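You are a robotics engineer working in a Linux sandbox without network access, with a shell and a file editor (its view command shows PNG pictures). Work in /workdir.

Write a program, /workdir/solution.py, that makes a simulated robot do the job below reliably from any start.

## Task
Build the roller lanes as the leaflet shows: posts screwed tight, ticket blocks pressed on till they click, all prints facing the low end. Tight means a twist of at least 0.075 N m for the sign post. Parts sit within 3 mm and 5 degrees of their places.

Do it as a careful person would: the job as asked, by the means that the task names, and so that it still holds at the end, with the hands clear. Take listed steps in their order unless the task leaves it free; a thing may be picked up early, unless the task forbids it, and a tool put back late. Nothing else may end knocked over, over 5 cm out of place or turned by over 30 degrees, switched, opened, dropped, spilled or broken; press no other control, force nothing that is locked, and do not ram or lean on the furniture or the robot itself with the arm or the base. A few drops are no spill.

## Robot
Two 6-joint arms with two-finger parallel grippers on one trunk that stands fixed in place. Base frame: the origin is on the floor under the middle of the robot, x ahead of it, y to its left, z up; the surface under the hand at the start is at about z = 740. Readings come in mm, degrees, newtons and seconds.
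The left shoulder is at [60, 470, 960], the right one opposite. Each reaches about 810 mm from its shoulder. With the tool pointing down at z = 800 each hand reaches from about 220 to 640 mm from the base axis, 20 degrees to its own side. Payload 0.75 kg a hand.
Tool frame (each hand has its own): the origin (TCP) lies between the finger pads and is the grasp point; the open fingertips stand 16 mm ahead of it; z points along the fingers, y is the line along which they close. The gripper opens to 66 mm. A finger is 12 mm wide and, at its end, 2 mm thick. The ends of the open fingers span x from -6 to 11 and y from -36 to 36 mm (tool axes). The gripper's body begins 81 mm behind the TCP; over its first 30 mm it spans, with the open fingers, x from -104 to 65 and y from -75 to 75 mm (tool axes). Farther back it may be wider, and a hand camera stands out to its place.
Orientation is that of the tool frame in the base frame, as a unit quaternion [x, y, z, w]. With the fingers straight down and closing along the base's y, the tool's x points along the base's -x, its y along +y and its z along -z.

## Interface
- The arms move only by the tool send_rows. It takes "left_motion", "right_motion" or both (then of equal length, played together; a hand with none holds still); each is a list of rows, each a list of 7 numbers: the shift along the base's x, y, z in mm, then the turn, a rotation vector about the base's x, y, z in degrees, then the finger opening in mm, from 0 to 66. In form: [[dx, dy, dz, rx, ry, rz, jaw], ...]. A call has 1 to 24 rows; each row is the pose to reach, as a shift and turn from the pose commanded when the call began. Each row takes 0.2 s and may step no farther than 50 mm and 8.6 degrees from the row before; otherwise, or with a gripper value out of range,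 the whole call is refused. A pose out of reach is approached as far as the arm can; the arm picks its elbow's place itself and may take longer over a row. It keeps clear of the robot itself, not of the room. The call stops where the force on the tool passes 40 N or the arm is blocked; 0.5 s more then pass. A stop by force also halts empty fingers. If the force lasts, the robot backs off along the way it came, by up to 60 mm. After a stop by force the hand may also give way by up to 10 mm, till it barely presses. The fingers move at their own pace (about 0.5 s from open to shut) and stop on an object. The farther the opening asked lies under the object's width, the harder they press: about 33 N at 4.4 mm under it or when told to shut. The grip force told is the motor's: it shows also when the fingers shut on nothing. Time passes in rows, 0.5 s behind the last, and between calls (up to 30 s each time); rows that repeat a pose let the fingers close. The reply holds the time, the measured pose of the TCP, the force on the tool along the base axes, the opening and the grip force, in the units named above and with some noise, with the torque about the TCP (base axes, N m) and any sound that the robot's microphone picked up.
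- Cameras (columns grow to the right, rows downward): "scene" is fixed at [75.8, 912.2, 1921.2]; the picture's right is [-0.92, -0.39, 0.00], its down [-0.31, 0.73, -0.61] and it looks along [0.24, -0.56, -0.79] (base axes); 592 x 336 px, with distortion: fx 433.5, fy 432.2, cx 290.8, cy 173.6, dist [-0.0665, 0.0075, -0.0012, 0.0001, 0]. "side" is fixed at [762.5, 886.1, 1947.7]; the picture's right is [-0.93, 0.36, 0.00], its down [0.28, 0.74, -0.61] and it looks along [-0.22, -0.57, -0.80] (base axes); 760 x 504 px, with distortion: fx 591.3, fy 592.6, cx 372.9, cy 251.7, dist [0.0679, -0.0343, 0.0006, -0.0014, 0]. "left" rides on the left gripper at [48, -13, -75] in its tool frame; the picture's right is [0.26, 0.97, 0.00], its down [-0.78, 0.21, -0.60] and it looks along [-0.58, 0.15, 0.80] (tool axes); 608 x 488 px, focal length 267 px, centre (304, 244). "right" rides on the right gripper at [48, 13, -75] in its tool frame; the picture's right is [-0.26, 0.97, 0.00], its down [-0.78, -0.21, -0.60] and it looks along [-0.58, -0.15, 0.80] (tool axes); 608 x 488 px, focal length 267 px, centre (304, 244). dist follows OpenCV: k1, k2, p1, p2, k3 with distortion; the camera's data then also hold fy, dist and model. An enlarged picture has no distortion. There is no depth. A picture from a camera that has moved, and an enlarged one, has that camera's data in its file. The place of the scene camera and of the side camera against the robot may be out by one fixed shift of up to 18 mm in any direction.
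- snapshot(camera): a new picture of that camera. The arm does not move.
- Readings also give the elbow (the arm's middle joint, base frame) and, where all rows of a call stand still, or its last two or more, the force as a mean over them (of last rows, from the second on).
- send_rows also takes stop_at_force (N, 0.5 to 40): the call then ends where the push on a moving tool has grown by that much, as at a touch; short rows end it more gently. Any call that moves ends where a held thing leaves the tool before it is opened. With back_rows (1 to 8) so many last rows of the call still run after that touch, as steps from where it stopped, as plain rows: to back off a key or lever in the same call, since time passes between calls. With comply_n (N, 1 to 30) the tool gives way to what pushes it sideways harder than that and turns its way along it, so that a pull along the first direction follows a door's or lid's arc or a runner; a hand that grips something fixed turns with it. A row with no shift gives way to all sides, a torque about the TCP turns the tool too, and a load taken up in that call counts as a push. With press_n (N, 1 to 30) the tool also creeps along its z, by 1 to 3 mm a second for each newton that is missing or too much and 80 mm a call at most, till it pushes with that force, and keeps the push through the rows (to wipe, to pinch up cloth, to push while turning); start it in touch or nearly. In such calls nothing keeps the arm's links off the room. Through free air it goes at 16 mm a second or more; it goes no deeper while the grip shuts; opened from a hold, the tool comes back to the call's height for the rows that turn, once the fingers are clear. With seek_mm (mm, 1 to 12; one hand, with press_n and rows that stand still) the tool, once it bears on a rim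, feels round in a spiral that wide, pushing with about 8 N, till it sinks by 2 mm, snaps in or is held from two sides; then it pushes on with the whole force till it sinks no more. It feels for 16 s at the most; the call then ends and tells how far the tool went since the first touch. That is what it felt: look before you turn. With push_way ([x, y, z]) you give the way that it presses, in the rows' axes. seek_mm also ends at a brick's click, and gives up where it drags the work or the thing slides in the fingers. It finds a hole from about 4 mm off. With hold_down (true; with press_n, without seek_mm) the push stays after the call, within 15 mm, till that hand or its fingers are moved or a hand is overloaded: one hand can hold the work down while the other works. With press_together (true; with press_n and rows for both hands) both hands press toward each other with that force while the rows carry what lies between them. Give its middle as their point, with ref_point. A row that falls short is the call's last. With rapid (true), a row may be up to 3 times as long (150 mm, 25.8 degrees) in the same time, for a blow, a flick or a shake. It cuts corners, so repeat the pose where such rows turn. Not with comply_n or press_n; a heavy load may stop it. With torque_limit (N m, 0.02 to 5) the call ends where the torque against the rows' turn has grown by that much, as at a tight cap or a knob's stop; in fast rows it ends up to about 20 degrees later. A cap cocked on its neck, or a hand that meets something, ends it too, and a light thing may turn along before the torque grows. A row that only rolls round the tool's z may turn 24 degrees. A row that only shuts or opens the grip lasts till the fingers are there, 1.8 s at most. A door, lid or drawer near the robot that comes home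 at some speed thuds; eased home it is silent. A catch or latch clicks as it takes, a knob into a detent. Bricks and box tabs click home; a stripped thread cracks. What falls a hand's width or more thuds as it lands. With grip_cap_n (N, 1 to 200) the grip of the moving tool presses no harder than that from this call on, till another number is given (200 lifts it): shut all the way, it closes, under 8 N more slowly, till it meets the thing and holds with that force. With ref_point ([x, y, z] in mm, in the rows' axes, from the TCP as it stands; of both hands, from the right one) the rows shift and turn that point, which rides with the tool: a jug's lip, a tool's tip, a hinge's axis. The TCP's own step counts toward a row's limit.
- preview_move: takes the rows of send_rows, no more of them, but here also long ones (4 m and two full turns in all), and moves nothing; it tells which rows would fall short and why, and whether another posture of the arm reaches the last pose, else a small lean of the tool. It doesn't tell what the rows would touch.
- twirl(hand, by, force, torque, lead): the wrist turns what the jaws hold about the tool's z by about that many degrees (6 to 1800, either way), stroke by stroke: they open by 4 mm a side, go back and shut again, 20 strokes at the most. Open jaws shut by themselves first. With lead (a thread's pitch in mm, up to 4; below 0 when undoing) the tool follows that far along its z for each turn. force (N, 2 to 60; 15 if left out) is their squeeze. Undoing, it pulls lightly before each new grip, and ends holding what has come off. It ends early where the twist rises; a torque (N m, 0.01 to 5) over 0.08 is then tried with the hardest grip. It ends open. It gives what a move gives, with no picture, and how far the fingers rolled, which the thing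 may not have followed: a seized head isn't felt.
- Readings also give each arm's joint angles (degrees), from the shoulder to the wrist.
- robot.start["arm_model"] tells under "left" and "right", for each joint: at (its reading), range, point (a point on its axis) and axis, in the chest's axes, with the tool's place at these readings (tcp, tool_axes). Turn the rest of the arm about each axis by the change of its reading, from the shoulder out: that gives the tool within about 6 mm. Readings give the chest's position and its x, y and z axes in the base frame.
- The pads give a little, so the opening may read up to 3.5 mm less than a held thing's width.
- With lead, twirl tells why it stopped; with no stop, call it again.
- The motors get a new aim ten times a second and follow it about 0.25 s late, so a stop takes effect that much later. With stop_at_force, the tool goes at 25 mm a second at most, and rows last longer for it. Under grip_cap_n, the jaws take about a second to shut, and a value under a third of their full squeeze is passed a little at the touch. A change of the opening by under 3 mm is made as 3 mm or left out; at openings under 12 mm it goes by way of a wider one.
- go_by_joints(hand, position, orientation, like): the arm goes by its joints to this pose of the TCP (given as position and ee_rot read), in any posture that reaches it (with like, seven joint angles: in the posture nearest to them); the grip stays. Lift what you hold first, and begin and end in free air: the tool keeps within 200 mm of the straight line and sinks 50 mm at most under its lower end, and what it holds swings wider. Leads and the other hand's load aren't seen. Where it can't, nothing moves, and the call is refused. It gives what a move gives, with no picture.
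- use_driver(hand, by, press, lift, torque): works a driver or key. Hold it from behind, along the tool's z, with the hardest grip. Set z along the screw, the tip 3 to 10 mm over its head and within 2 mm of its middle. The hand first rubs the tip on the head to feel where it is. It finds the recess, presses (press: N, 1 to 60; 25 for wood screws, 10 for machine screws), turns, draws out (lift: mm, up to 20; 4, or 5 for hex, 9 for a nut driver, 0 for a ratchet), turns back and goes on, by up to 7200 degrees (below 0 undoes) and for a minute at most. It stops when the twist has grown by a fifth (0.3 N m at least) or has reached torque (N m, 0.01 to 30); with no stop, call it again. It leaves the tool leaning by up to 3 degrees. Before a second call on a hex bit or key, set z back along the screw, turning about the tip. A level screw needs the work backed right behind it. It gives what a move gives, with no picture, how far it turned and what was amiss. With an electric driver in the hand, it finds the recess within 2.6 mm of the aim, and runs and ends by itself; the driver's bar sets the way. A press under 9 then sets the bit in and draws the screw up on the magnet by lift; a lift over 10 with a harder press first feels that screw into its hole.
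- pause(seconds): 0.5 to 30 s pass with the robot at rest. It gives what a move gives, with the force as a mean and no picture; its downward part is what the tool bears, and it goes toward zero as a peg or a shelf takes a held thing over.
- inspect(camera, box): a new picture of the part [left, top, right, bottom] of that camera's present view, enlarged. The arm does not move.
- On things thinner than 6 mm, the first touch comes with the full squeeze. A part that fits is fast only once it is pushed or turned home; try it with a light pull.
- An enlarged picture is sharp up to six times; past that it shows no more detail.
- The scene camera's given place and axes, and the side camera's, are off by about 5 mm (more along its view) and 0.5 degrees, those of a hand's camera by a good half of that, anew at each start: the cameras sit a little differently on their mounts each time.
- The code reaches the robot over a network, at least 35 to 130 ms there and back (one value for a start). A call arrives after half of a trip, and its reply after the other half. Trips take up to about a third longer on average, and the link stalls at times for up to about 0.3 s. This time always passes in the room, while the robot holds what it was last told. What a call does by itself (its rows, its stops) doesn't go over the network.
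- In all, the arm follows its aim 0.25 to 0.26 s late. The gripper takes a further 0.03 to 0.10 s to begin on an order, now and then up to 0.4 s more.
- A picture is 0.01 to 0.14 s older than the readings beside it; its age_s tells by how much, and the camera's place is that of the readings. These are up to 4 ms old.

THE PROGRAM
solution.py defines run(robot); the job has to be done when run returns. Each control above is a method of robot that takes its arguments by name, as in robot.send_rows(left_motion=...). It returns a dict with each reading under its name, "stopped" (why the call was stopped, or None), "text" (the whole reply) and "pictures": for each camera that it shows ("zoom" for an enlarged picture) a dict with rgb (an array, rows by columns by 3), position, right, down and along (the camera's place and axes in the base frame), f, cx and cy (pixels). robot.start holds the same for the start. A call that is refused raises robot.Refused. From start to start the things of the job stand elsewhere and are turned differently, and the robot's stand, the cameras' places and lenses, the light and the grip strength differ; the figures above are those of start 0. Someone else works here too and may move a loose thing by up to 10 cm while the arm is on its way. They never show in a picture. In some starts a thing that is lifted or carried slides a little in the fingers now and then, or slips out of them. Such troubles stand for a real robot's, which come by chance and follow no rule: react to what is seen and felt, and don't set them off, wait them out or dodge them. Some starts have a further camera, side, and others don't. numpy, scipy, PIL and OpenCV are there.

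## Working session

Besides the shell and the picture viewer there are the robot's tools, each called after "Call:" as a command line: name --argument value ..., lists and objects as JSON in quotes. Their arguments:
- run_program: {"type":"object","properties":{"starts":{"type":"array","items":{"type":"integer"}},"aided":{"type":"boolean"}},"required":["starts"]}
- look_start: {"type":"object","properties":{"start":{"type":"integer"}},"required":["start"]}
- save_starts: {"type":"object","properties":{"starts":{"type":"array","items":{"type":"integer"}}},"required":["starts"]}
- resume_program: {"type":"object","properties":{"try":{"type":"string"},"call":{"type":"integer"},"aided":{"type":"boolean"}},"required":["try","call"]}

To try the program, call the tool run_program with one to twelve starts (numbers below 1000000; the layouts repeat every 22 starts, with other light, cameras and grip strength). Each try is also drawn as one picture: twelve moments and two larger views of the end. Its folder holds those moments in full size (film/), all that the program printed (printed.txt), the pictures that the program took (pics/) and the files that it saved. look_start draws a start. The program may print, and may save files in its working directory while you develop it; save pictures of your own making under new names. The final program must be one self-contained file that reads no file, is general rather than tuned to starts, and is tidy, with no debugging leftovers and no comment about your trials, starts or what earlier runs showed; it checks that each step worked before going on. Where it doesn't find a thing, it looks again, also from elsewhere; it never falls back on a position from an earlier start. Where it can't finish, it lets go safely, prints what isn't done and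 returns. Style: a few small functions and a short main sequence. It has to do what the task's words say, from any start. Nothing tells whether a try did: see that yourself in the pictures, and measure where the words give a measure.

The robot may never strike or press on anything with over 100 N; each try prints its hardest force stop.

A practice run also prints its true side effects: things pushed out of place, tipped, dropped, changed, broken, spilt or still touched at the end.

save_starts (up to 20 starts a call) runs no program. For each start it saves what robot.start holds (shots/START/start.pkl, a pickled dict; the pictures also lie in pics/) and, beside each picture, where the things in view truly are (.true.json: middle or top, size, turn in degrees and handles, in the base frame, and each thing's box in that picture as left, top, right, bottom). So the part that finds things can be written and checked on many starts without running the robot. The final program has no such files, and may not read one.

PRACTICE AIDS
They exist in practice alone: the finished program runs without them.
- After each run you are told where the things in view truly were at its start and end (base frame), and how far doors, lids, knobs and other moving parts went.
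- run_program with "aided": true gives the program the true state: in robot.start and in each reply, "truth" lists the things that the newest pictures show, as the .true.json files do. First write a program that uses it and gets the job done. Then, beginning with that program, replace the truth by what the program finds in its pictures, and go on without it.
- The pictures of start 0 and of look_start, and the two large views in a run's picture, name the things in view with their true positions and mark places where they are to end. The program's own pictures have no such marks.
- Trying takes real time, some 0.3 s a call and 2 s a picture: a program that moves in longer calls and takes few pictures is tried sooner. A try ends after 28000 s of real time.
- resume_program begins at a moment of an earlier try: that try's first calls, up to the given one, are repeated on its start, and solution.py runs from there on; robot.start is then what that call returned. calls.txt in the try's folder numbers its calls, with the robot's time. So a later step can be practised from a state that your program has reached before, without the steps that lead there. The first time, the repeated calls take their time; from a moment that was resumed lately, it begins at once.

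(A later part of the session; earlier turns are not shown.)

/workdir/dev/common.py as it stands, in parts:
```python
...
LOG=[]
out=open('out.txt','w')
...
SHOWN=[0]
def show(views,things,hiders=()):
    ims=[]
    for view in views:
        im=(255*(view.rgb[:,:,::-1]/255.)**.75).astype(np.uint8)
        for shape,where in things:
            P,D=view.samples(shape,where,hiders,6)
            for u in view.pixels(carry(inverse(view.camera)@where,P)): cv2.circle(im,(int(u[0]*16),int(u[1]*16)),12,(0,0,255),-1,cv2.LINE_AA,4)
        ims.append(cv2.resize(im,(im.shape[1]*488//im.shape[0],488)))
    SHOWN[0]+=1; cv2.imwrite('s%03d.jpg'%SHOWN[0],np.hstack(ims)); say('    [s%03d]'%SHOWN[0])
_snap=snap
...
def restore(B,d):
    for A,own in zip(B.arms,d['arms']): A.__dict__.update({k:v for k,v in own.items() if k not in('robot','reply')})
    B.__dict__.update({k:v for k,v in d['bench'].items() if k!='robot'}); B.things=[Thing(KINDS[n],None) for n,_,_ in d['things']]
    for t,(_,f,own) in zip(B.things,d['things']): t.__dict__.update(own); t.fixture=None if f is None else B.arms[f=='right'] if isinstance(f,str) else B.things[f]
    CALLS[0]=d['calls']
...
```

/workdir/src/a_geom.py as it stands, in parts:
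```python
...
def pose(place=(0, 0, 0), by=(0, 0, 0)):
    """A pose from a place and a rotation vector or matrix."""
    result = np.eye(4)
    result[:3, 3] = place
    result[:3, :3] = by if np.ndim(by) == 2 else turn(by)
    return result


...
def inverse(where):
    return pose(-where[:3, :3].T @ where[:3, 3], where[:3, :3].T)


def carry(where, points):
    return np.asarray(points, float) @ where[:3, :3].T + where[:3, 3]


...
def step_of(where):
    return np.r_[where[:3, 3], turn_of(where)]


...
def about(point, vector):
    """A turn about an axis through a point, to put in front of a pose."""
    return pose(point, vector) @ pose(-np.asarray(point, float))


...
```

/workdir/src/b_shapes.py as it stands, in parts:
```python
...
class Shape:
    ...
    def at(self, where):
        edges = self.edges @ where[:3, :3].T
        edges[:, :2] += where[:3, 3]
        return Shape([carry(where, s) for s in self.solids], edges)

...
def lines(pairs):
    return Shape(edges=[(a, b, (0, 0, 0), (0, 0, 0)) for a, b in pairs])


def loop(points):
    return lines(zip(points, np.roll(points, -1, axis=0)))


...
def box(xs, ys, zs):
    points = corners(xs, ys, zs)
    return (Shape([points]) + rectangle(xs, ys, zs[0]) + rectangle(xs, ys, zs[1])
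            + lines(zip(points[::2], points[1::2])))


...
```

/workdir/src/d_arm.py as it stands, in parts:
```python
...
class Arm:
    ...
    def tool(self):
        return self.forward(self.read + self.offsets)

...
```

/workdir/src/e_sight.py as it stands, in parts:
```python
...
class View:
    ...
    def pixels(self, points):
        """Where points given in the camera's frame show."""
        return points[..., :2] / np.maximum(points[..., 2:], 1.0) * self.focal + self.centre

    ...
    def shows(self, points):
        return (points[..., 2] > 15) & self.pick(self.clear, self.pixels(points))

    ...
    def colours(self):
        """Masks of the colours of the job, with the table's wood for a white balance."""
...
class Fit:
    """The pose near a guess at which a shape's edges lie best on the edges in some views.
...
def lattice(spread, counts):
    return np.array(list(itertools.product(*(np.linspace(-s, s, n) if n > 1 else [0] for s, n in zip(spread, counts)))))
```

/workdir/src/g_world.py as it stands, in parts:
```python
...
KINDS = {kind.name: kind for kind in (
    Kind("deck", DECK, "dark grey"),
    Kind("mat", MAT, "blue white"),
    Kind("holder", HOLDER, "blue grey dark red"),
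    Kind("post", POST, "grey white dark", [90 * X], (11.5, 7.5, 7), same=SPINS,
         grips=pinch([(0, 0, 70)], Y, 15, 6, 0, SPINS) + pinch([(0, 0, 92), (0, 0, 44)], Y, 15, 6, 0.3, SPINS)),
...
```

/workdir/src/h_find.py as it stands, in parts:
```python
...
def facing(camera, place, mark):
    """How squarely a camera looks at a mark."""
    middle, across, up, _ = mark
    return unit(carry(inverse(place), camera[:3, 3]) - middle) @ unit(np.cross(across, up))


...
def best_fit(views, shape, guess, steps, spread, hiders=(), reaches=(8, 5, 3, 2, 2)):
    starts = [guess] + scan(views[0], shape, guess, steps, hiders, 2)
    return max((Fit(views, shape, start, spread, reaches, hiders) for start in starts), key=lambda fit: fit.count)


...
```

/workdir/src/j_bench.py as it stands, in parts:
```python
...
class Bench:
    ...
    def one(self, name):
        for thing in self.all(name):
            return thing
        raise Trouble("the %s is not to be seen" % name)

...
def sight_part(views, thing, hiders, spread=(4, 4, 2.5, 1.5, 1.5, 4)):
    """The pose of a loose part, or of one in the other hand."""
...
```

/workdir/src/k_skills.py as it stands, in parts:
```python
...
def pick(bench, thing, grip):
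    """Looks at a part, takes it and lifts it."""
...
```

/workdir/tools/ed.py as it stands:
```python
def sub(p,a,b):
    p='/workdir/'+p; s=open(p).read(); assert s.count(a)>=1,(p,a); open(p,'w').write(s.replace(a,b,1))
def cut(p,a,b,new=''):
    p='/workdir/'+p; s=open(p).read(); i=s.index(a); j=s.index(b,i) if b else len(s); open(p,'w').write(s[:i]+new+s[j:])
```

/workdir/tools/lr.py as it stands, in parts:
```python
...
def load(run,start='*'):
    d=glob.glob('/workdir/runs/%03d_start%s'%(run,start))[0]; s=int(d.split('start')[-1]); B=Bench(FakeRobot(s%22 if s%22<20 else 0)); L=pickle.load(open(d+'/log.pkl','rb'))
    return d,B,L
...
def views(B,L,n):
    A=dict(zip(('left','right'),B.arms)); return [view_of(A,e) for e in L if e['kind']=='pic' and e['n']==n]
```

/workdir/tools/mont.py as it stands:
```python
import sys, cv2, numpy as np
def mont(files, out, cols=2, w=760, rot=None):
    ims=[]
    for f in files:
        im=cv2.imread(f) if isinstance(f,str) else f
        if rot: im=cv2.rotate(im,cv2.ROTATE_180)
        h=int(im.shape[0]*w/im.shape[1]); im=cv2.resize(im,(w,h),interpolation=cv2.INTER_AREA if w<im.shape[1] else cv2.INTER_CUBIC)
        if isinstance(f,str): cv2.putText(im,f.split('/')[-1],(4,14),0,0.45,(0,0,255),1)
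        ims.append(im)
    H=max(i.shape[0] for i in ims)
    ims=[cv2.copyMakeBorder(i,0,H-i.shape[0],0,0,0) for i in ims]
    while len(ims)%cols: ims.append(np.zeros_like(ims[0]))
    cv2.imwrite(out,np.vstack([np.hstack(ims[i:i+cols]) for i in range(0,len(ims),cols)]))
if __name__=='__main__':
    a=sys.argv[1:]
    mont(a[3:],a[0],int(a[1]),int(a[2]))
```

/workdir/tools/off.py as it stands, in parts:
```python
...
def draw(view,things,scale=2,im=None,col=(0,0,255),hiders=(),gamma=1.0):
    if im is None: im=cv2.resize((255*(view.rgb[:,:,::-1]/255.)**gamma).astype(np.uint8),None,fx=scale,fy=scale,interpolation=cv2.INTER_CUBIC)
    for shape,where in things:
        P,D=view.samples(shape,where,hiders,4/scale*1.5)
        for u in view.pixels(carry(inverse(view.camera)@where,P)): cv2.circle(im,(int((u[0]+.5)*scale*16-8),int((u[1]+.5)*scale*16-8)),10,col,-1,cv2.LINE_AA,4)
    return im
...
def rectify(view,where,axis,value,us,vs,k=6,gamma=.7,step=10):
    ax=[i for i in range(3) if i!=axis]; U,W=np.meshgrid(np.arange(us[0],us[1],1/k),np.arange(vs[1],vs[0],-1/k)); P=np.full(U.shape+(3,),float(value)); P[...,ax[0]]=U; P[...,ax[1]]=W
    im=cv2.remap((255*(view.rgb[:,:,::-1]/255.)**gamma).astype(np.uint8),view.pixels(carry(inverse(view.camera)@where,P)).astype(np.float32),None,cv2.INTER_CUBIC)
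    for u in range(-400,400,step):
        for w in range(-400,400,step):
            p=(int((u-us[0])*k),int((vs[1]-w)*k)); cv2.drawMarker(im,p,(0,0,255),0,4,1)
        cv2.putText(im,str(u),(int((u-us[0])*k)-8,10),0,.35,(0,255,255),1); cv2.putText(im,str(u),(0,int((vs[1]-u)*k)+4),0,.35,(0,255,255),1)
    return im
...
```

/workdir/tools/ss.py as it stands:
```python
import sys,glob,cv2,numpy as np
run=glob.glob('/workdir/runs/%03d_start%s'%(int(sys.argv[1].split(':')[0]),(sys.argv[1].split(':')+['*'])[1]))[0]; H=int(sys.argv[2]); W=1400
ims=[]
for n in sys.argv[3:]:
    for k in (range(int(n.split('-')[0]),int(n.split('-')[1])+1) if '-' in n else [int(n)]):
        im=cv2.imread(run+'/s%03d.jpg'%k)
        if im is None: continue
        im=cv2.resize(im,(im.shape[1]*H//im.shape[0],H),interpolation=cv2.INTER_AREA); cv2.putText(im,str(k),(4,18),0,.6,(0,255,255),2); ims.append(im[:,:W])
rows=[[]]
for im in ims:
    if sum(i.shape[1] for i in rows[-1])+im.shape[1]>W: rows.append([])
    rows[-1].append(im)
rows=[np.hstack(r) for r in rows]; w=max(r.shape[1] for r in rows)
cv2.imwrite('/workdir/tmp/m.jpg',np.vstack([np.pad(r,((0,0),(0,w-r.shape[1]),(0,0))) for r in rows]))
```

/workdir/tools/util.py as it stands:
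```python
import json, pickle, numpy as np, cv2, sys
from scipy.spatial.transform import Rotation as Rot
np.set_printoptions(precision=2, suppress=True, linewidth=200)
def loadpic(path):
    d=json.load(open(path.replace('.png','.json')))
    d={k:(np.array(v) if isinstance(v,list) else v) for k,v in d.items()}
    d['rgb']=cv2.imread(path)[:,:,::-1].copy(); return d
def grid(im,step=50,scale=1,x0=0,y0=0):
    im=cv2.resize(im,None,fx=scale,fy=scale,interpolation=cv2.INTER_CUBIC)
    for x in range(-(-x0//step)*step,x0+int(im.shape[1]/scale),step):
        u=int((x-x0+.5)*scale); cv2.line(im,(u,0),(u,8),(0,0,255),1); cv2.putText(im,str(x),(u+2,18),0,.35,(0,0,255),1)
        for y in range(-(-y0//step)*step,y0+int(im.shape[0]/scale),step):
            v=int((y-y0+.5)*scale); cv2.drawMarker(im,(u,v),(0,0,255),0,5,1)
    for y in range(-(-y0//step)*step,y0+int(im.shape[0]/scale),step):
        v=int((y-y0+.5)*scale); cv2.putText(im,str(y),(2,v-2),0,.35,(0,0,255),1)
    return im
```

```bash
cd /workdir/runs; python3 - <<'EOF'
import cv2,numpy as np
ims=[cv2.resize(cv2.imread(f'031_start{s}/s{n:03d}.jpg'),(400,400)) for s,n in((0,171),(11,117),(7,113),(15,120),(15,121),(17,131))]
cv2.imwrite('../tmp/m.jpg',np.vstack([np.hstack(ims[:3]),np.hstack(ims[3:])]))
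EOF
```

```text
(no output)
```

View /workdir/tmp/m.jpg

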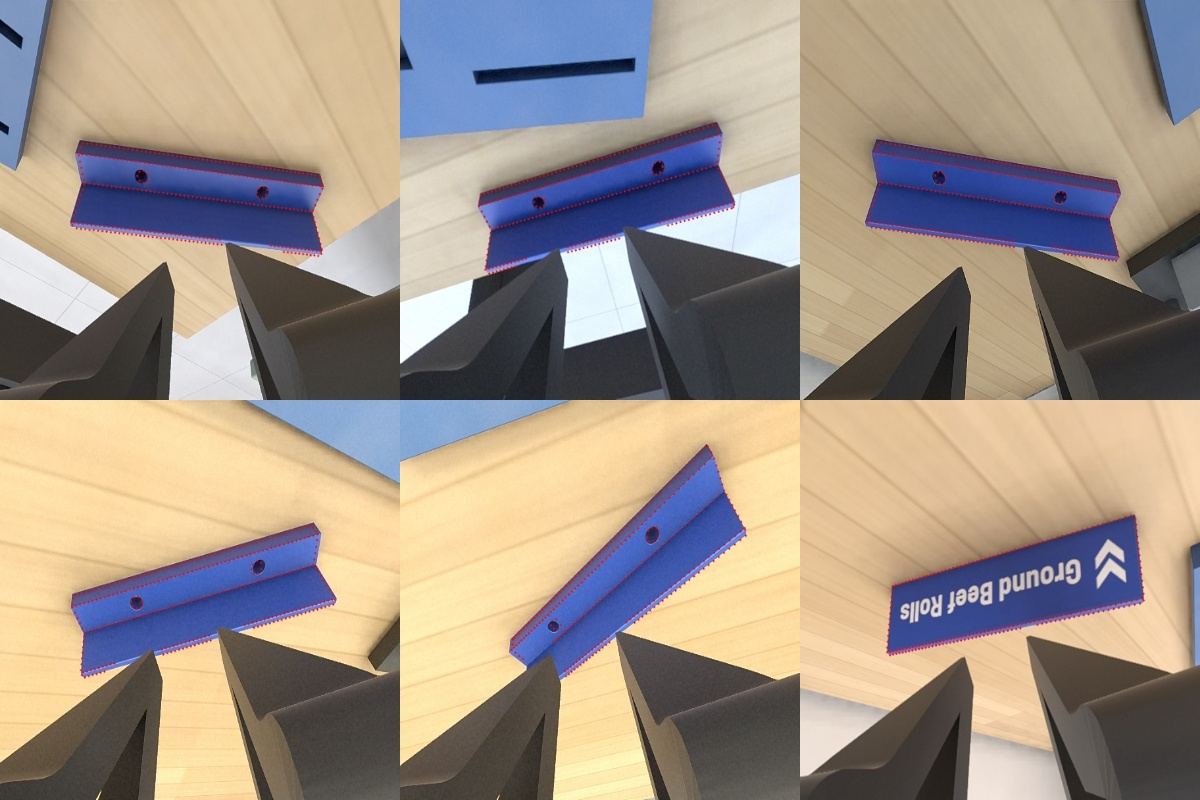

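```bash
cd /workdir/tools; cat lr.py; cat > t51.py <<'EOF'
from lr import *
EOF
```

```text
from off import *
import off
def load(run,start='*'):
    d=glob.glob('/workdir/runs/%03d_start%s'%(run,start))[0]; s=int(d.split('start')[-1]); B=Bench(FakeRobot(s%22 if s%22<20 else 0)); L=pickle.load(open(d+'/log.pkl','rb'))
    return d,B,L
def restore(B,d):
    d=pickle.load(open(d,'rb'))
    for A,own in zip(B.arms,d['arms']): A.__dict__.update({k:v for k,v in own.items() if k not in('robot','reply')})
    B.__dict__.update({k:v for k,v in d['bench'].items() if k!='robot'}); B.things=[Thing(KINDS[n],None) for n,_,_ in d['things']]
    for t,(_,f,own) in zip(B.things,d['things']): t.__dict__.update(own); t.fixture=None if f is None else B.arms[f=='right'] if isinstance(f,str) else B.things[f]
def views(B,L,n):
    A=dict(zip(('left','right'),B.arms)); return [view_of(A,e) for e in L if e['kind']=='pic' and e['n']==n]
```

```bash
cd /workdir/tools; cat >> lr.py <<'EOF'
def before(d,B,n):
    """restores the last checkpoint before picture n"""
    import re
    call=None
    for l in open(d+'/out.txt'):
        if l.startswith('== call'): call=int(l.split()[2])
        if '[s%03d]'%n in l: break
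    restore(B,d+'/ck%04d.pkl'%call)
EOF
python3 - <<'EOF'
from ed import *
sub('dev/common.py',"    SHOWN[0]+=1; cv2","    LOG.append(dict(kind='show',n=SHOWN[0]+1,places=[w for _,w in things]))\n    SHOWN[0]+=1; cv2")
EOF
cat > t51.py <<'EOF'
from lr import *
for s,n in((0,171),(11,117),(7,113),(15,120),(15,121),(17,131)):
    d,B,L=load(31,s); before(d,B,n); v=views(B,L,n)[0]; t=B.one('header'); k=t.kind
    place=sight_part([v],t,[]); grid=lattice((1,1),(15,15))
    for twin in (place,place@about((0,-12,0),180*Z)):
        f=Fit([v],t.shape,twin,(3,3,2,1,1,2),(5,3,2)); row=[s,n,f.count,round(f.share,2)]
        for m in k.marks:
            if facing(v.camera,twin,m)>.3:
                seen=carry(inverse(v.camera)@twin,m[0]+grid@[m[1],m[2]]); sh=v.shows(seen); c=v.pick(v.smooth,v.pixels(seen[sh])); light=c[:,:2].sum(1)
                row+=[m[3],np.percentile(light,[12,50,85,92]).round(),v.pick(v.colours['white'],v.pixels(seen[sh])).mean().round(2), np.percentile(c[:,0]/c[:,2],[50,85,92])]
        print(*row)
EOF
python3 t51.py
```

```text
0 171 222 0.6 -1 [60. 64. 69. 70.] 0.0 [0.28 0.3  0.32]
0 171 114 0.55 1 [39. 59. 65. 67.] 0.0 [0.27 0.29 0.31]
11 117 229 0.65 -1 [49. 54. 60. 63.] 0.0 [0.22 0.24 0.26]
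11 117 105 0.56 1 [25. 48. 56. 58.] 0.0 [0.2  0.23 0.25]
7 113 276 0.72 -1 [55. 59. 62. 63.] 0.0 [0.2  0.21 0.22]
7 113 148 0.69 1 [38. 54. 59. 60.] 0.0 [0.19 0.2  0.21]
15 120 260 0.71 -1 [ 89.  95. 103. 105.] 0.0 [0.27 0.29 0.29]
15 120 127 0.65 1 [ 64.  88.  98. 100.] 0.0 [0.26 0.28 0.29]
15 121 241 0.75 -1 [ 95. 105. 113. 116.] 0.0 [0.27 0.3  0.31]
15 121 111 0.65 1 [ 73.  95. 107. 111.] 0.0 [0.25 0.28 0.3 ]
17 131 245 0.99 1 [ 74.  83. 349. 389.] 0.01 [0.35 1.02 1.06]
17 131 183 0.44 -1 [ 75.  82. 202. 373.] 0.02 [0.32 0.77 1.01]
```

```bash
cd /workdir/runs; for s in 11 0; do grep -E -A22 '^spot' 031_start$s/out.txt | head -0; awk '/pull/' 031_start$s/out.txt | cut -c1-130; echo; done | head -24; for s in 19 12 9 2; do echo "--- $s"; grep -E 'spot|at grip|shut|pull|TROUBLE|<[0-9]+>|^plan' 031_start$s/out.txt | cut -c1-150 | head -18; done
```

```text
  pull [-2.85  1.09  0.28] [-0.71  0.27  0.  ] F [14.9 -9.9 -4.7] M [0.15, 0.24, 0.09] w 7.4 32.5  
  pull [-3.97  1.55 -0.32] [-0.99  0.39  0.  ] F [13.7 11.3 -3.4] M [-0.02, 0.04, 0.07] w 7.7 32.9  
  pull [-2.76  1.73  1.42] [-1.4   0.71  0.  ] F [12.7 -6.7 -4.7] M [-0.19, -0.14, -0.08] w 7.4 33.3  
  pull [-5.17  2.49  0.31] [-2.29  1.01  0.  ] F [15.6 11.2 -4.7] M [-0.13, -0.03, -0.02] w 7.7 33.2  
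  pull [-0.48  0.82  3.04] [-1.52  0.91  0.  ] F [10.6 -6.8 -6.3] M [-0.1, -0.11, -0.03] w 7.4 32.4  
  pull [-4.03  2.23  1.95] [-3.29  1.57  0.  ] F [15.8 10.2 -5.7] M [-0.12, 0.0, 0.04] w 7.7 33.0  
  pull [-0.04 -0.13  3.13] [-1.54  0.88  0.  ] F [11.4 -6.4 -5.1] M [0.03, 0.08, -0.03] w 7.4 32.4  
  pull [-2.1   1.28  3.45] [-3.82  1.89  0.  ] F [10.3  5.  -5. ] M [0.19, -0.3, -0.07] w 7.7 33.6  

  pull [-3.06  0.77 -0.37] [-0.77  0.19  0.  ] F [ 13.5 -10.1  -4.7] M [0.18, 0.14, -0.03] w 7.3 32.8  
  pull [-3.03  1.14 -0.18] [-0.76  0.29  0.  ] F [14.  10.5 -5.3] M [-0.07, 0.15, 0.09] w 7.6 33.2  
  pull [-2.82  0.89 -0.16] [-1.47  0.41  0.  ] F [12.6 -9.7 -3.7] M [0.04, 0.02, -0.04] w 7.3 32.9  
  pull [-3.1   1.5  -0.08] [-1.53  0.66  0.  ] F [14.3 10.2 -5.3] M [-0.12, 0.17, 0.06] w 7.6 33.0  
  pull [-1.95  0.76  0.07] [-1.96  0.6   0.  ] F [10.2 -6.6 -2.6] M [-0.25, -0.26, -0.04] w 7.3 33.1  
  pull [-2.56  1.38 -0.06] [-2.17  1.    0.  ] F [12.8  7.9 -5.3] M [0.01, -0.04, -0.1] w 7.6 32.9  

--- 19
spot 3.4809052036908357 1.236496390446215 [ 492.72 -126.86  761.      0.      0.    -86.42] [ 464.72 -138.86  761.     -0.     -0.    -90.  ]
    <76> left hand out of reach, approached as far as the arm can: row 19 (row 19: the arm would meet the other arm; short by 15.0 mm and 2.0 degrees)
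    <82> left hand out of reach, approached as far as the arm can: row 2 (row 2: the arm would meet the other arm; short by 5.0 mm and 0.0 degrees)
    <83> left hand out of reach, approached as far as the arm can: row 1 (row 1: the arm would meet the other arm; short by 40.0 mm and 3.0 degrees)
    <84> left hand out of reach, approached as far as the arm can: row 1 (row 1: the arm would meet the other arm; short by 25.0 mm and 2.0 degrees)
    <85> left hand out of reach, approached as far as the arm can: row 1 (row 1: the arm would meet the other arm; short by 20.0 mm and 3.0 degrees)
    <86> left hand out of reach, approached as far as the arm can: row 1 (row 1: the arm would meet the other arm; short by 13.0 mm and 2.0 degrees)
    <87> left hand out of reach, approached as far as the arm can: row 2 (row 2: the arm would meet the other arm; short by 6.0 mm and 0.0 degrees)
  at grip [-34.66 -57.55 -97.79]
TROUBLE something is in the way to the deck's peg [('build', 1819), ('make_room', 1765), ('pull_deck', 1725), ('take_peg', 1715), ('close_on', 1343)]
    <91> left hand out of reach, approached as far as the arm can: row 6 (row 6: the arm is stretched; short by 34.0 mm and 2.0 degrees)
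    <92> left hand out of reach, approached as far as the arm can: row 1 (row 1: the arm is stretched; short by 46.0 mm and 2.0 degrees)
spot 3.4997994101109358 1.236556636098538 [ 492.88 -127.    761.      0.      0.    -86.41] [ 464.88 -139.    761.     -0.     -0.    -90.  ]
  at grip [-0.08  1.14  1.62]
  shut F [-7.5 12.7  2. ] M [-0.19, -0.07, 0.04] w 7.6 31.1  
    <137> right hand out of reach, approached as far as the arm can: row 13 (row 13: the arm would meet the other arm; short by 16.0 mm and 6.0 degree
    <140> right hand out of reach, approached as far as the arm can: row 1 (row 1: the arm would meet the other arm; short by 8.0 mm and 1.0 degrees)
    <141> right hand out of reach, approached as far as the arm can: row 1 (row 1: the arm would meet the other arm; short by 30.0 mm and 7.0 degrees)
--- 12
spot inf 2.4741388544852003 [577.61  43.52 761.     0.     0.   -81.  ] [471.61  79.52 761.     0.     0.   -81.  ]
plan yellow block [648.88 250.46 755.68] 1.9 left [  0 -20] [  -2.5    0.    27.  -180.     0.     0. ]
  at grip [ 0.19 -0.07 -0.07]
  shut F [-10.3   3.5   2.3] M [-0.01, -0.16, 0.0] w 17.6 32.8  
plan roller [441.14 227.   755.5 ] 0.4 left [0 0] [  2.5   0.    9.5   0.  180.    0. ]
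  at grip [-0.06 -1.    0.61]
  shut F [ 3.5 -1.5  6.5] M [0.06, 0.33, 0.01] w 20.3 32.7  
  at grip [ 0.55  1.19 -0.25]
  shut F [-6.9  6.8  3.9] M [0.04, -0.01, 0.03] w 7.7 32.9  
    <152> right hand out of reach, approached as far as the arm can: row 4 (row 4: the arm would meet the other arm; short by 5.0 mm and 0.0 degrees)
  at grip [ 0.85  0.93 -6.99]
TROUBLE something is in the way to the deck's peg [('build', 1819), ('make_room', 1765), ('pull_deck', 1725), ('take_peg', 1715), ('close_on', 1343)]
    <156> left hand out of reach, approached as far as the arm can: row 1 (row 1: the arm would meet the other arm; short by 3.0 mm and 0.0 degrees)
spot inf 2.4725719863725297 [577.52  43.92 761.     0.     0.   -81.15] [471.52  79.92 761.     0.     0.   -81.15]
  at grip [-0.38 -0.06 -1.66]
  shut F [-6.9  6.5  4.3] M [-0.03, -0.1, 0.08] w 7.7 33.1  
  at grip [ 0.33  0.67 -0.81]
  shut F [-3.8 -6.   4.8] M [-0.17, 0.17, 0.09] w 7.7 33.3  
--- 9
spot 4.422277555881516 1.4474500305571099 [435.32  49.66 761.     0.     0.   -89.42] [401.32  49.66 761.     0.     0.   -89.42]
plan roller [259.58 228.47 751.54] 0.6 left [0 0] [ -2.5   0.    9.5 180.    0.    0. ]
  at grip [-0.12 -0.53  1.13]
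  shut F [-1.6  0.2  3.5] M [-0.2, -0.17, -0.01] w 20.3 32.8  
  at grip [-0.47  0.26 -0.37]
  shut F [ 1.  -3.3  4.2] M [0.23, 0.2, 0.1] w 7.5 33.0  
    <105> right hand out of reach, approached as far as the arm can: row 17 (row 17: the arm would meet the other arm; short by 25.0 mm and 3.0 degree
    <107> stopped in row 1 (left hand): the held thing left the tool; the commanded pose is now the measured one
TROUBLE the right arm was stopped: stopped in row 1 (left hand): the held thing left the tool; the commanded pose is now the measured one [('build', 1
    <113> left hand out of reach, approached as far as the arm can: row 2 (row 2: the arm would meet the other arm; short by 5.0 mm and 0.0 degrees)
    <114> left hand out of reach, approached as far as the arm can: row 1 (row 1: the arm would meet the other arm; short by 10.0 mm and 0.0 degrees)
spot 4.4711318590160065 1.49631958608218 [435.82  49.76 761.     0.     0.   -89.4 ] [401.82  49.76 761.     0.     0.   -89.4 ]
  at grip [ 0.63  0.3  -1.08]
  shut F [-5.7  8.2  6.5] M [0.0, -0.03, 0.03] w 7.5 33.3  
    <165> stops so far: 1, the hardest at 40 N | stopped in row 4 (right hand): the force on the tool passed its limit at 40 N (the readings are from 
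TROUBLE the right arm was stopped: stopped in row 4 (right hand): the force on the tool passed its limit at 40 N (the readings are from after the stop
    <169> stops so far: 1, the hardest at 40 N
    <170> stops so far: 1, the hardest at 40 N
--- 2
spot inf 2.407818265463124 [527.04 -11.78 761.     0.     0.   -89.98] [415.04 -35.78 761.     0.     0.   -89.98]
  at grip [ 0.17  1.32 -0.04]
  shut F [-3.4  5.4  1.9] M [0.03, 0.0, 0.02] w 7.7 32.8  
    <87> right hand out of reach, approached as far as the arm can: row 5 (row 5: the arm would meet the other arm; short by 7.0 mm and 0.0 degrees)
    <88> right hand out of reach, approached as far as the arm can: row 3 (row 3: the arm would meet the other arm; short by 8.0 mm and 0.0 degrees)
    <89> right hand out of reach, approached as far as the arm can: row 5 (row 5: the arm would meet the other arm; short by 4.0 mm and 0.0 degrees)
    <90> right hand out of reach, approached as far as the arm can: row 5 (row 5: the arm would meet the other arm; short by 5.0 mm and 1.0 degrees)
    <91> right hand out of reach, approached as far as the arm can: row 5 (row 5: the arm would meet the other arm; short by 5.0 mm and 1.0 degrees)
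    <92> right hand out of reach, approached as far as the arm can: row 2 (row 2: the arm would meet the other arm; short by 5.0 mm and 0.0 degrees)
  at grip [ -2.47   8.88 -31.21]
TROUBLE something is in the way to the deck's peg [('build', 1819), ('make_room', 1765), ('pull_deck', 1725), ('take_peg', 1715), ('close_on', 1343)]
    <99> stops so far: 1 | stopped in row 4 (left hand): the arm was blocked (hand on the other arm); the commanded pose is now the measured one
TROUBLE the left arm was stopped: stopped in row 4 (left hand): the arm was blocked (hand on the other arm); the commanded pose is now the measured on
    <103> stops so far: 1
    <104> stops so far: 1
    <105> stops so far: 2 | stopped in row 4 (left hand): the arm was blocked (hand on the other arm); the commanded pose is now the measured one
TROUBLE the left arm was stopped: stopped in row 4 (left hand): the arm was blocked (hand on the other arm); the commanded pose is now the measured on
```

```bash
cd /workdir/runs; awk '/^plan orange/{f=1} f&&/TROUBLE/{print; exit} f' 031_start0/out.txt | grep -vE 'stage|^    \[s' | cut -c1-150 | head -42; awk '/^plan orange/{f=1} f' 031_start0/out.txt | grep -E 'lowered|held|insert|plan|hand over|press|TROUBLE' | cut -c1-130 | sed -n 18,62p
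```

```text
plan orange block [570.96 387.12 745.62] 5.1 left [0 0] [  20.5    15.     16.     -0.    127.28 -127.28]
  part orange block 1.00 122 [ 1.89  3.3   2.45 -0.15 -0.57  1.14] [0.08 0.08 0.41 0.5  0.48 0.21]
  at grip [0.72 0.17 1.42]
  shut F [-3.3  0.8  3.6] M [-0.21, -0.13, 0.02] w 31.0 32.7  
  lifted F [-1.   0.9 -5.8] M [0.0, -0.22, 0.02] w 31.0 33.1  
hand over inf 3.651044301883396 [ 350.     15.    985.     20.58 -116.69   65.95] [  -0.     -6.33   26.78 -110.4   110.4    29.58]
  part orange block 0.89 89 [-1.79  4.86 -0.53  1.34  0.81 -0.45] [0.18 0.62 0.19 0.94 0.36 0.84]
  at grip [-0.43  0.22 -0.1 ]
  shut F [-8.5 -8.6 -0.2] M [-0.01, 0.1, 0.02] w 59.1 33.0  
  has it F [-8.5 -8.6 -0.2] M [-0.01, 0.1, 0.02] w 59.1 33.0  
insert right 1.0
  held orange block 0.79 304 [-0.46 -0.28 -3.06 -0.21  1.48 -0.04] [0.06 0.1  0.07 0.23 0.1  0.15]
  fixture deck 1 0.73 388 [ 0.83  1.47  1.64  0.13  0.12 -0.19] [0.1  0.13 0.12 0.06 0.08 0.06]
  over [-0.12 -0.04 -0.57] [ 0.22  0.09 -0.01]
  lowered [-0.89 -2.37 -5.85] F [ 4.8  2.1 14.1] M [0.15, -0.13, -0.13] w 59.1 32.9  
insert right 1.1
  held orange block 0.73 280 [ 0.84 -0.18 -1.4  -0.04 -1.49 -0.02] [0.06 0.1  0.09 0.26 0.1  0.15]
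  fixture deck 1 0.72 368 [-0.6   0.28  0.    0.24  0.25  0.1 ] [0.11 0.13 0.13 0.06 0.09 0.07]
  over [ 0.25 -0.16 -1.36] [-0.09  0.09 -0.09]
  lowered [ 0.04 -1.57 -8.57] F [-9.1 -4.1 14.3] M [0.05, -0.31, -0.12] w 59.1 33.0  
insert right 1.0
  held orange block 0.79 301 [-0.92  0.21  1.56 -0.    1.67  0.01] [0.06 0.09 0.08 0.24 0.1  0.16]
  fixture deck 1 0.73 385 [-0.04 -0.11 -0.55  0.15  0.23 -0.08] [0.1  0.12 0.12 0.06 0.09 0.06]
  over [-0.49  0.16 -0.12] [ 0.13 -0.11 -0.01]
  lowered [-0.09 -1.39 -7.69] F [ 2.4  1.3 13.5] M [0.12, -0.2, -0.13] w 59.1 33.1  
insert right 1.1
  held orange block 0.75 287 [ 0.01 -0.03 -0.04 -0.04 -0.01 -0.  ] [0.06 0.09 0.08 0.24 0.1  0.15]
  fixture deck 1 0.72 371 [-0.01 -0.12 -0.55  0.2   0.34  0.04] [0.1  0.12 0.12 0.06 0.09 0.06]
  over [-0.14 -0.74 -0.57] [-0.08  0.17  0.07]
  lowered [-0.09 -1.27 -8.09] F [-4.9 -3.2 14.3] M [0.08, -0.13, -0.08] w 59.1 32.9  
insert right 1.1
  held orange block 0.79 304 [ 0.07 -0.01 -0.14  0.04 -0.13  0.04] [0.05 0.09 0.07 0.23 0.1  0.15]
  fixture deck 1 0.71 361 [ 0.54  0.21  0.63  0.22  0.19 -0.06] [0.11 0.13 0.12 0.06 0.09 0.06]
  over [-0.16  0.11  0.61] [0.08 0.03 0.05]
  lowered [-0.06 -1.77 -7.01] F [-11.3  -5.1  13.7] M [0.16, -0.17, -0.12] w 59.1 32.1  
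insert right 1.1
  held orange block 0.80 308 [-0.02  0.03 -0.09  0.04  0.09  0.05] [0.05 0.09 0.07 0.23 0.1  0.15]
  fixture deck 1 0.72 361 [0.35 0.22 1.06 0.25 0.09 0.  ] [0.11 0.13 0.13 0.06 0.09 0.06]
  over [ 0.5  -0.13 -1.02] [ 0.06 -0.07 -0.01]
  lowered [-0.87 -2.63 -6.62] F [-5.7 -1.1 11.4] M [0.01, -0.28, -0.11] w 59.1 32.6  
insert right 1.1
  held orange block 0.75 287 [ 0.28 -0.05 -0.5  -0.19 -0.59 -0.09] [0.06 0.1  0.08 0.26 0.11 0.15]
insert right 1.1
  held orange block 0.80 308 [-0.02  0.03 -0.09  0.04  0.09  0.05] [0.05 0.09 0.07 0.23 0.1  0.15]
  lowered [-0.87 -2.63 -6.62] F [-5.7 -1.1 11.4] M [0.01, -0.28, -0.11] w 59.1 32.6  
insert right 1.1
  held orange block 0.75 287 [ 0.28 -0.05 -0.5  -0.19 -0.59 -0.09] [0.06 0.1  0.08 0.26 0.11 0.15]
  lowered [-0.36 -0.98 -7.65] F [-4.2 -1.3 13. ] M [0.01, -0.25, -0.14] w 59.1 33.1  
TROUBLE the orange block doesn't go in [('build', 1826), ('install', 1556)]
insert right 2.6
  held orange block 0.79 304 [-0.37  0.08  0.61  0.2   0.8   0.14] [0.05 0.09 0.07 0.23 0.1  0.15]
  lowered [-1.35 -2.61 -6.48] F [-1.6 -0.5 15.1] M [0.09, 0.01, -0.05] w 59.1 32.8  
insert right 2.6
  held orange block 0.79 304 [-0.02 -0.01  0.02  0.01  0.04  0.04] [0.05 0.09 0.07 0.23 0.1  0.15]
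  lowered [-0.26 -1.49 -6.83] F [-2.6 -0.7 13.1] M [0.14, -0.11, -0.1] w 59.1 32.8  
insert right 2.6
  held orange block 0.79 305 [ 0.1  -0.02 -0.18 -0.01 -0.17  0.  ] [0.05 0.09 0.07 0.23 0.1  0.15]
  lowered [-0.59 -1.27 -7.71] F [-8.4 -4.7 11.9] M [0.0, -0.27, -0.1] w 59.1 32.8  
insert right 2.6
  held orange block 0.79 305 [-0.01  0.01  0.01 -0.01  0.02  0.01] [0.05 0.09 0.07 0.23 0.1  0.15]
  lowered [-0.03 -0.9  -7.4 ] F [ 5.   3.  13.3] M [-0.09, -0.01, 0.05] w 59.1 32.7  
insert right 2.6
  held orange block 0.80 307 [-0.09  0.02  0.12  0.06  0.17  0.04] [0.05 0.09 0.07 0.23 0.1  0.15]
  lowered [ 0.86 -1.4  -7.03] F [ 2.6  1.5 14.4] M [0.12, -0.2, -0.05] w 59.1 32.9  
insert right 2.6
  held orange block 0.73 282 [ 0.97 -0.17 -1.59  0.12 -1.73  0.05] [0.06 0.1  0.09 0.26 0.1  0.15]
  lowered [ 0.27 -1.21 -7.87] F [-4.2 -2.9 13.2] M [0.11, -0.06, 0.0] w 59.1 32.5  
insert right 2.6
  held orange block 0.79 303 [-0.93  0.18  1.61 -0.1   1.73 -0.02] [0.05 0.09 0.07 0.23 0.1  0.16]
  lowered [-1.13 -2.64 -6.93] F [ 7.2  2.3 12.7] M [0.02, 0.09, 0.08] w 59.1 32.9  
TROUBLE the orange block doesn't go in [('build', 1826), ('install', 1556)]
insert right 4.1
  held orange block 0.76 301 [ 2.71 -0.65  1.4   0.06  0.2   0.45] [0.05 0.08 0.08 0.24 0.1  0.14]
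  lowered [-0.16 -1.68 -0.37] F [-8.6 -5.  11.7] M [-0.05, -0.23, -0.14] w 59.1 32.8  
  lowered [-0.81 -1.02  0.16] F [2.1 2.4 5.2] M [-0.09, 0.19, 0.01] w 0.0 24.4  
  press 9 [-1.48 -0.94  1.27] F [-0.4 -0.2 16.5] M [-0.15, -0.06, 0.04] w 0.0 24.3  
  press 12 [-1.15 -0.68  2.08] F [-6.3 -5.9 22.5] M [0.12, -0.25, 0.04] w 0.0 24.7  heard: snap
plan stop [ 374.3 -335.   774. ] 1.7 right [0 0] [ -5.67   0.    46.81 173.87  -0.    46.59]
insert right 1.0
  held stop 0.81 275 [ 0.62 -0.4  -1.74 -0.66  0.04  0.22] [0.22 0.07 0.5  0.06 0.58 0.11]
  lowered [-0.35 -0.69 -1.38] F [0.4 0.4 7. ] M [-0.17, 0.23, -0.09] w 7.9 33.0  
plan stop [ 325.81 -341.53  774.  ] 0.6 right [0 0] [ -3.68   0.    48.46 179.32  -0.    15.69]
insert right 0.3
  held stop 0.84 238 [ 0.64 -0.39 -2.17 -0.64  0.08  0.09] [0.04 0.08 0.45 0.06 0.14 0.05]
  lowered [-0.37 -0.69 -1.97] F [-1.9 -2.4  5. ] M [0.08, 0.2, 0.04] w 7.9 32.4  
plan header [ 383.05 -523.29  763.08] 5.6 right [0 0] [  34.83  -12.     38.71 -173.87    0.     46.59]
hand over inf 2.1925773828455437 [ 270.    -15.    985.   -106.82  127.31   51.6 ] [-39.17 -12.    36.21 173.87  -0.    46.59]
```

```bash
cd /workdir/runs; awk '/^plan orange/{f=1} f' 031_start0/out.txt | head -24 | grep -E '\[s|stage'; cd ../tools; python3 ss.py 31:0 330 110 112
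```

```text
    [s108]
    [s109]
    [s110]
    [s111]
    stage 9.0 [ 0.18 -0.39 -1.19] [4.1 1.6 2.6]
    stage 3.0 [ 0.47 -0.74 -2.74] [ 1.5 -0.3  4.6]
    stage -3.0 [-0.13 -1.68 -8.72] [-10.5  -8.1   9.7]
    [s112]
```

View /workdir/tmp/m.jpg

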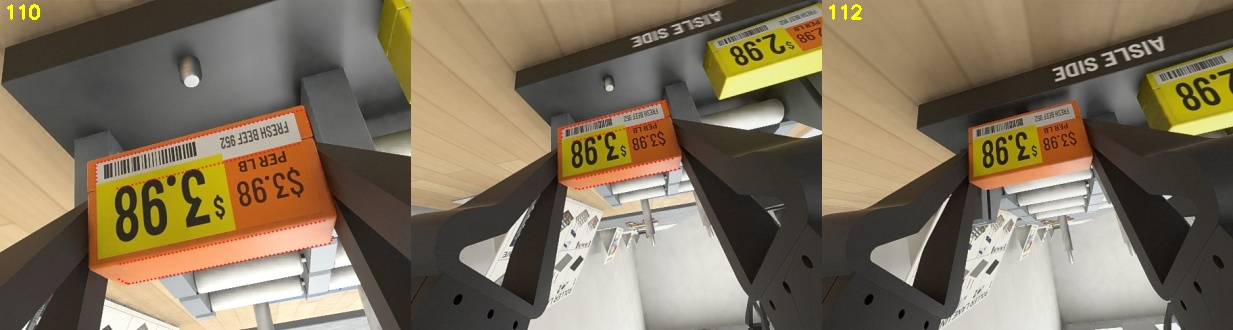

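```bash
cd /workdir/tools; cat > t52.py <<'EOF'
from lr import *
d,B,L=load(31,0); before(d,B,110); V=views(B,L,110); k=KINDS['orange block']
g=pose([0,-6.33,26.78],[-110.4,110.4,29.58]); tool=V[0].tool; shape=k.shape.at(inverse(g)); ims=[]
for a in (-16,-8,0,8,16):
    f=Fit(V,shape,tool@pose((0,0,-3),(0,a,0)),(3,.6,3,.8,4,.8),(10,6,4,3,2,2)); print(a,f.count,round(f.share,2),step_of(inverse(tool)@f.place))
    if a==0: ims.append(draw(V[0],[(shape,f.place)],2)[280:900,150:1050])
cv2.imwrite('../tmp/m.jpg',np.hstack(ims))
EOF
python3 t52.py
```

```text
-16 209 0.57 [ -0.2    0.36  -1.58  -0.54 -16.39  -0.36]
-8 181 0.48 [-0.55  0.98 -2.65  0.09 -4.76 -1.04]
0 299 0.78 [-0.17  0.06 -2.81 -0.1   1.67 -0.17]
8 304 0.77 [ 1.84 -0.64 -5.35 -0.07  2.36 -0.14]
16 131 0.33 [ 0.24 -0.37 -1.87  0.28 14.98  0.16]
```

View /workdir/tmp/m.jpg

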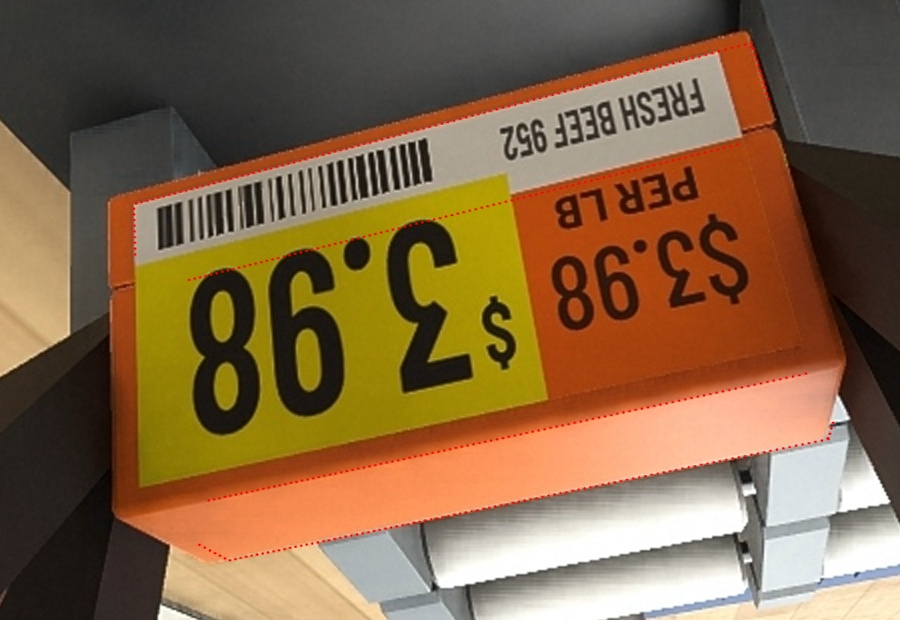

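```bash
cd /workdir/tools; sed -n 60,66p off.py; cat > t52.py <<'EOF'
from lr import *
d,B,L=load(31,0); before(d,B,110); V=views(B,L,110); k=KINDS['orange block']
g=pose([0,-6.33,26.78],[-110.4,110.4,29.58]); tool=V[0].tool
def mk(x=27.8,z0=2,z1=8.5,z2=30):
    return box((-30,30),(-9,9),(0,32))+loop([(-x,-9,z0),(x,-9,z0),(x,-9,z2),(-x,-9,z2)])+lines([((-x,-9,z1),(x,-9,z1))])
shape=mk().at(inverse(g))
f=best_fit(V,shape,tool,lattice((10,0,6,0,14,0),(17,1,7,1,23,1)),(3,.6,3,.8,4,.8),reaches=(10,6,4,3,2,2)); print(f.count,f.share,step_of(inverse(tool)@f.place))
im=rectify(V[0],f.place@inverse(g),1,-9,(-36,36),(-5,37),k=12,gamma=1,step=10)
cv2.imwrite('../tmp/m.jpg',im)
EOF
python3 t52.py
```

```text
            w=w0/(1+((r-J@d)/(.3*reach))**2)**2; H=J.T*w@J+np.diag(W); d=np.linalg.solve(H,J.T*w@r-W*cur)
        p=p+d[:n]; x=x+d[n:]
    sd=np.sqrt(np.diag(np.linalg.inv(H)))
    print(' '.join('%s=%.2f(%.2f)'%t for t in zip(names,p,sd))); where=stepped(where,x[:6]); print(' pose',where[:3,3],yaw_of(where),'share %.2f'%np.mean((abs(r-J@d)<1)&(w0>0)))
    return mk(p),[stepped(where,x[6*i+6:6*i+12]) for i in range(len(views))]
387 0.6570458404074703 [ 2.29 -0.57 -5.53  0.39  1.39  0.31]
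```

View /workdir/tmp/m.jpg

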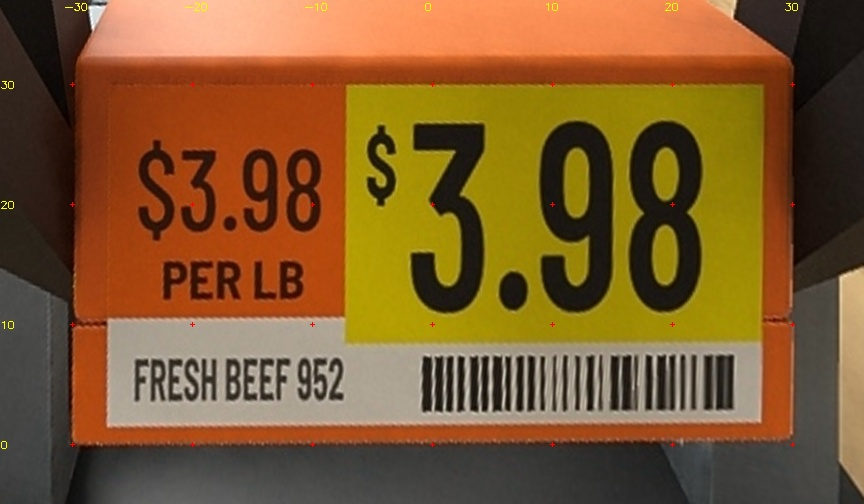

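```bash
cd /workdir/runs; awk '/^plan stop/{f=1} f' 031_start17/out.txt | grep -E 'lowered|held|insert|plan|hand over|TROUBLE|fixture deck|seat' | cut -c1-130 | head -48; awk '/^plan stop/{f=1} f' 031_start17/out.txt | head -30 | grep -E '\[s|stage' | cut -c1-70 | paste -s
```

```text
plan stop [ 400.79 -305.33  774.  ] 3.0 right [0 0] [   2.58   -0.     48.97 -169.14    0.     61.56]
insert right 1.8
  held stop 0.79 199 [ 0.18  0.04 -0.73  0.14 -1.26  0.09] [0.12 0.09 0.32 0.04 0.34 0.13]
  fixture deck 1 0.78 280 [ 1.08 -0.15  2.15 -0.19 -0.19  0.62] [0.17 0.15 0.27 0.11 0.2  0.11]
  lowered [ 0.75 -0.92 -0.55] F [1.7 1.9 2.8] M [-0.17, 0.06, 0.09] w 7.8 33.0  
  fixture deck 1 0.68 432 [ 0.53 -1.05  2.49  0.1  -0.07 -0.43] [0.14 0.09 0.16 0.07 0.08 0.05]
  seat stop 0.88 123 [ 0.31 -0.21  1.79  0.09  0.55  0.12] [0.81 0.15 1.09 0.19 0.62 0.13]
plan stop [ 351.59 -295.23  774.  ] 0.8 right [0 0] [ -3.68   0.    48.46 179.32  -0.    15.69]
insert right 0.5
  held stop 0.90 243 [ 0.32  0.03 -2.5   0.4   0.31  0.16] [0.1  0.06 0.38 0.05 0.32 0.08]
  fixture deck 1 0.65 376 [-1.34  1.11  1.23  0.89 -0.05 -0.12] [0.07 0.09 0.19 0.12 0.14 0.05]
  lowered [  0.05  -1.27 -15.94] F [-0.2 -1.8  3.6] M [-0.15, 0.06, -0.01] w 7.8 33.7  
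insert right 0.5
  held stop 0.87 222 [-0.71 -0.1   0.34 -0.3   2.24  0.07] [0.13 0.08 0.52 0.06 0.66 0.12]
  fixture deck 1 0.67 396 [ 0.18  0.15  1.09  0.76 -0.04  0.05] [0.09 0.1  0.21 0.13 0.14 0.05]
  lowered [  0.71  -0.99 -24.37] F [ 9.9 15.4 -0.9] M [-0.21, 0.06, 0.0] w 7.8 33.0  
insert right 1.1
  held stop 0.90 231 [ 0.54  0.04 -0.17  0.1  -0.52 -0.03] [0.09 0.07 0.43 0.05 0.45 0.09]
  fixture deck 1 0.66 347 [-1.7   0.07  3.13  0.53 -0.04  0.15] [0.09 0.09 0.19 0.12 0.15 0.05]
  lowered [  0.47  -1.85 -32.16] F [-2.4 -6.3 -0.8] M [0.1, -0.09, -0.07] w 7.8 33.4  
insert right 0.8
  held stop 0.92 229 [-0.43  0.16 -1.25  0.12  0.38 -0.28] [0.09 0.07 0.42 0.05 0.49 0.1 ]
  fixture deck 1 0.71 403 [ 0.56 -0.46  1.51  0.28 -0.28 -0.12] [0.09 0.09 0.21 0.12 0.15 0.05]
  lowered [  0.26  -1.31 -43.73] F [ 8.4 16.3 -0.4] M [-0.24, 0.04, -0.05] w 7.8 32.8  
insert right 0.9
  held stop 0.90 231 [ 0.12  0.03 -0.32 -0.1  -1.77 -0.13] [0.07 0.06 0.37 0.05 0.33 0.09]
  fixture deck 1 0.68 355 [ 0.09 -0.11  1.21  0.68 -0.37  0.  ] [0.08 0.12 0.21 0.15 0.14 0.05]
  lowered [ -0.42  -3.49 -15.15] F [5.3 7.8 6.1] M [-0.06, 0.11, 0.0] w 7.8 33.0  
insert right 0.5
  held stop 0.92 229 [-0.12  0.04 -0.07  0.38  1.52  0.16] [0.07 0.07 0.42 0.05 0.58 0.11]
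  fixture deck 1 0.69 395 [ 0.41  0.34  1.85  0.83 -0.47 -0.07] [0.08 0.12 0.21 0.16 0.14 0.05]
  lowered [ -0.76  -1.05 -51.44] F [ 8.1 14.4  0.5] M [-0.19, 0.08, -0.02] w 7.8 33.2  
insert right 0.8
  held stop 0.90 225 [ 0.31 -0.13  0.58 -0.15  1.34  0.17] [0.09 0.07 0.4  0.05 0.41 0.09]
  fixture deck 1 0.65 367 [-0.02 -0.7   1.59  0.33 -0.33  0.11] [0.08 0.09 0.19 0.12 0.14 0.05]
TROUBLE the stop doesn't go in [('build', 1826), ('install', 1556)]
hand over inf 3.5703824095582997 [350.   -15.   985.   -70.46 -83.97 -27.24] [ 44.     2.5   30.    69.28 -69.28 -69.28]
hand over inf 1.0823556346453214 [350.    15.   985.   111.34  40.52 -65.95] [ -0.04   0.    49.43   0.   160.     0.  ]
insert right 0.5
  held stop 0.47 94 [ 0.92  1.48 -6.55  1.94  0.1  -1.11] [0.58 0.15 1.1  0.09 1.52 0.2 ]
  held stop 0.63 132 [ -0.19  -0.19 -11.96  -0.62   0.24  -0.32] [0.08 0.12 0.45 0.07 0.23 0.15]
  fixture deck 1 0.67 416 [ 0.65 -1.35  1.65 -0.04  0.01  0.18] [0.09 0.1  0.13 0.1  0.11 0.05]
  lowered [ 0.56 -2.73 -7.49] F [ 1.3 -1.3 14.7] M [-0.31, 0.18, 0.01] w 7.8 33.0  
  fixture deck 1 0.71 671 [-0.17  0.71  1.94  0.27 -0.09 -0.29] [0.08 0.09 0.11 0.06 0.08 0.04]
  seat stop 0.91 153 [-0.05  0.03  0.66  0.02  0.18 -0.12] [0.76 0.14 0.85 0.16 0.52 0.12]
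plan header [ 641.79 -468.95  764.61] 6.5 right [0 0] [  2.5 -12.   38.    0.  180.    0. ]
hand over inf 4.622956709244756 [ 270.    -15.    985.    -94.06 -112.09  -15.78] [-72.21 -12.    38.17   0.   120.     0.  ]
insert left 2.5
    [s097]	    [s098]	    [s099]	    stage 46.4 [ 0.3  -0.86 -3.07] [2.4 3.  3.1]	    stage 39.4 [ 0.65 -0.27 -1.3 ] [-2.  -6.5  1.9]	    stage 32.3 [ 0.69 -0.43 -2.64] [ 1.2 -0.8  2. ]	    stage 25.2 [ 0.51 -0.66 -3.33] [1.5 2.5 1.4]	    stage 18.2 [ 0.98 -0.54 -2.52] [-2.5 -4.3  2.7]	    stage 11.1 [ 1.21 -0.07 -1.58] [-4.6 -9.8  2.2]	    stage 4.1 [ 0.89  0.31 -1.34] [-1.7 -4.1  2.2]	    stage -3.0 [ 0.75 -0.92 -3.55] [1.7 1.9 2.8]	    [s100]	    [s101]	    [s102]
```

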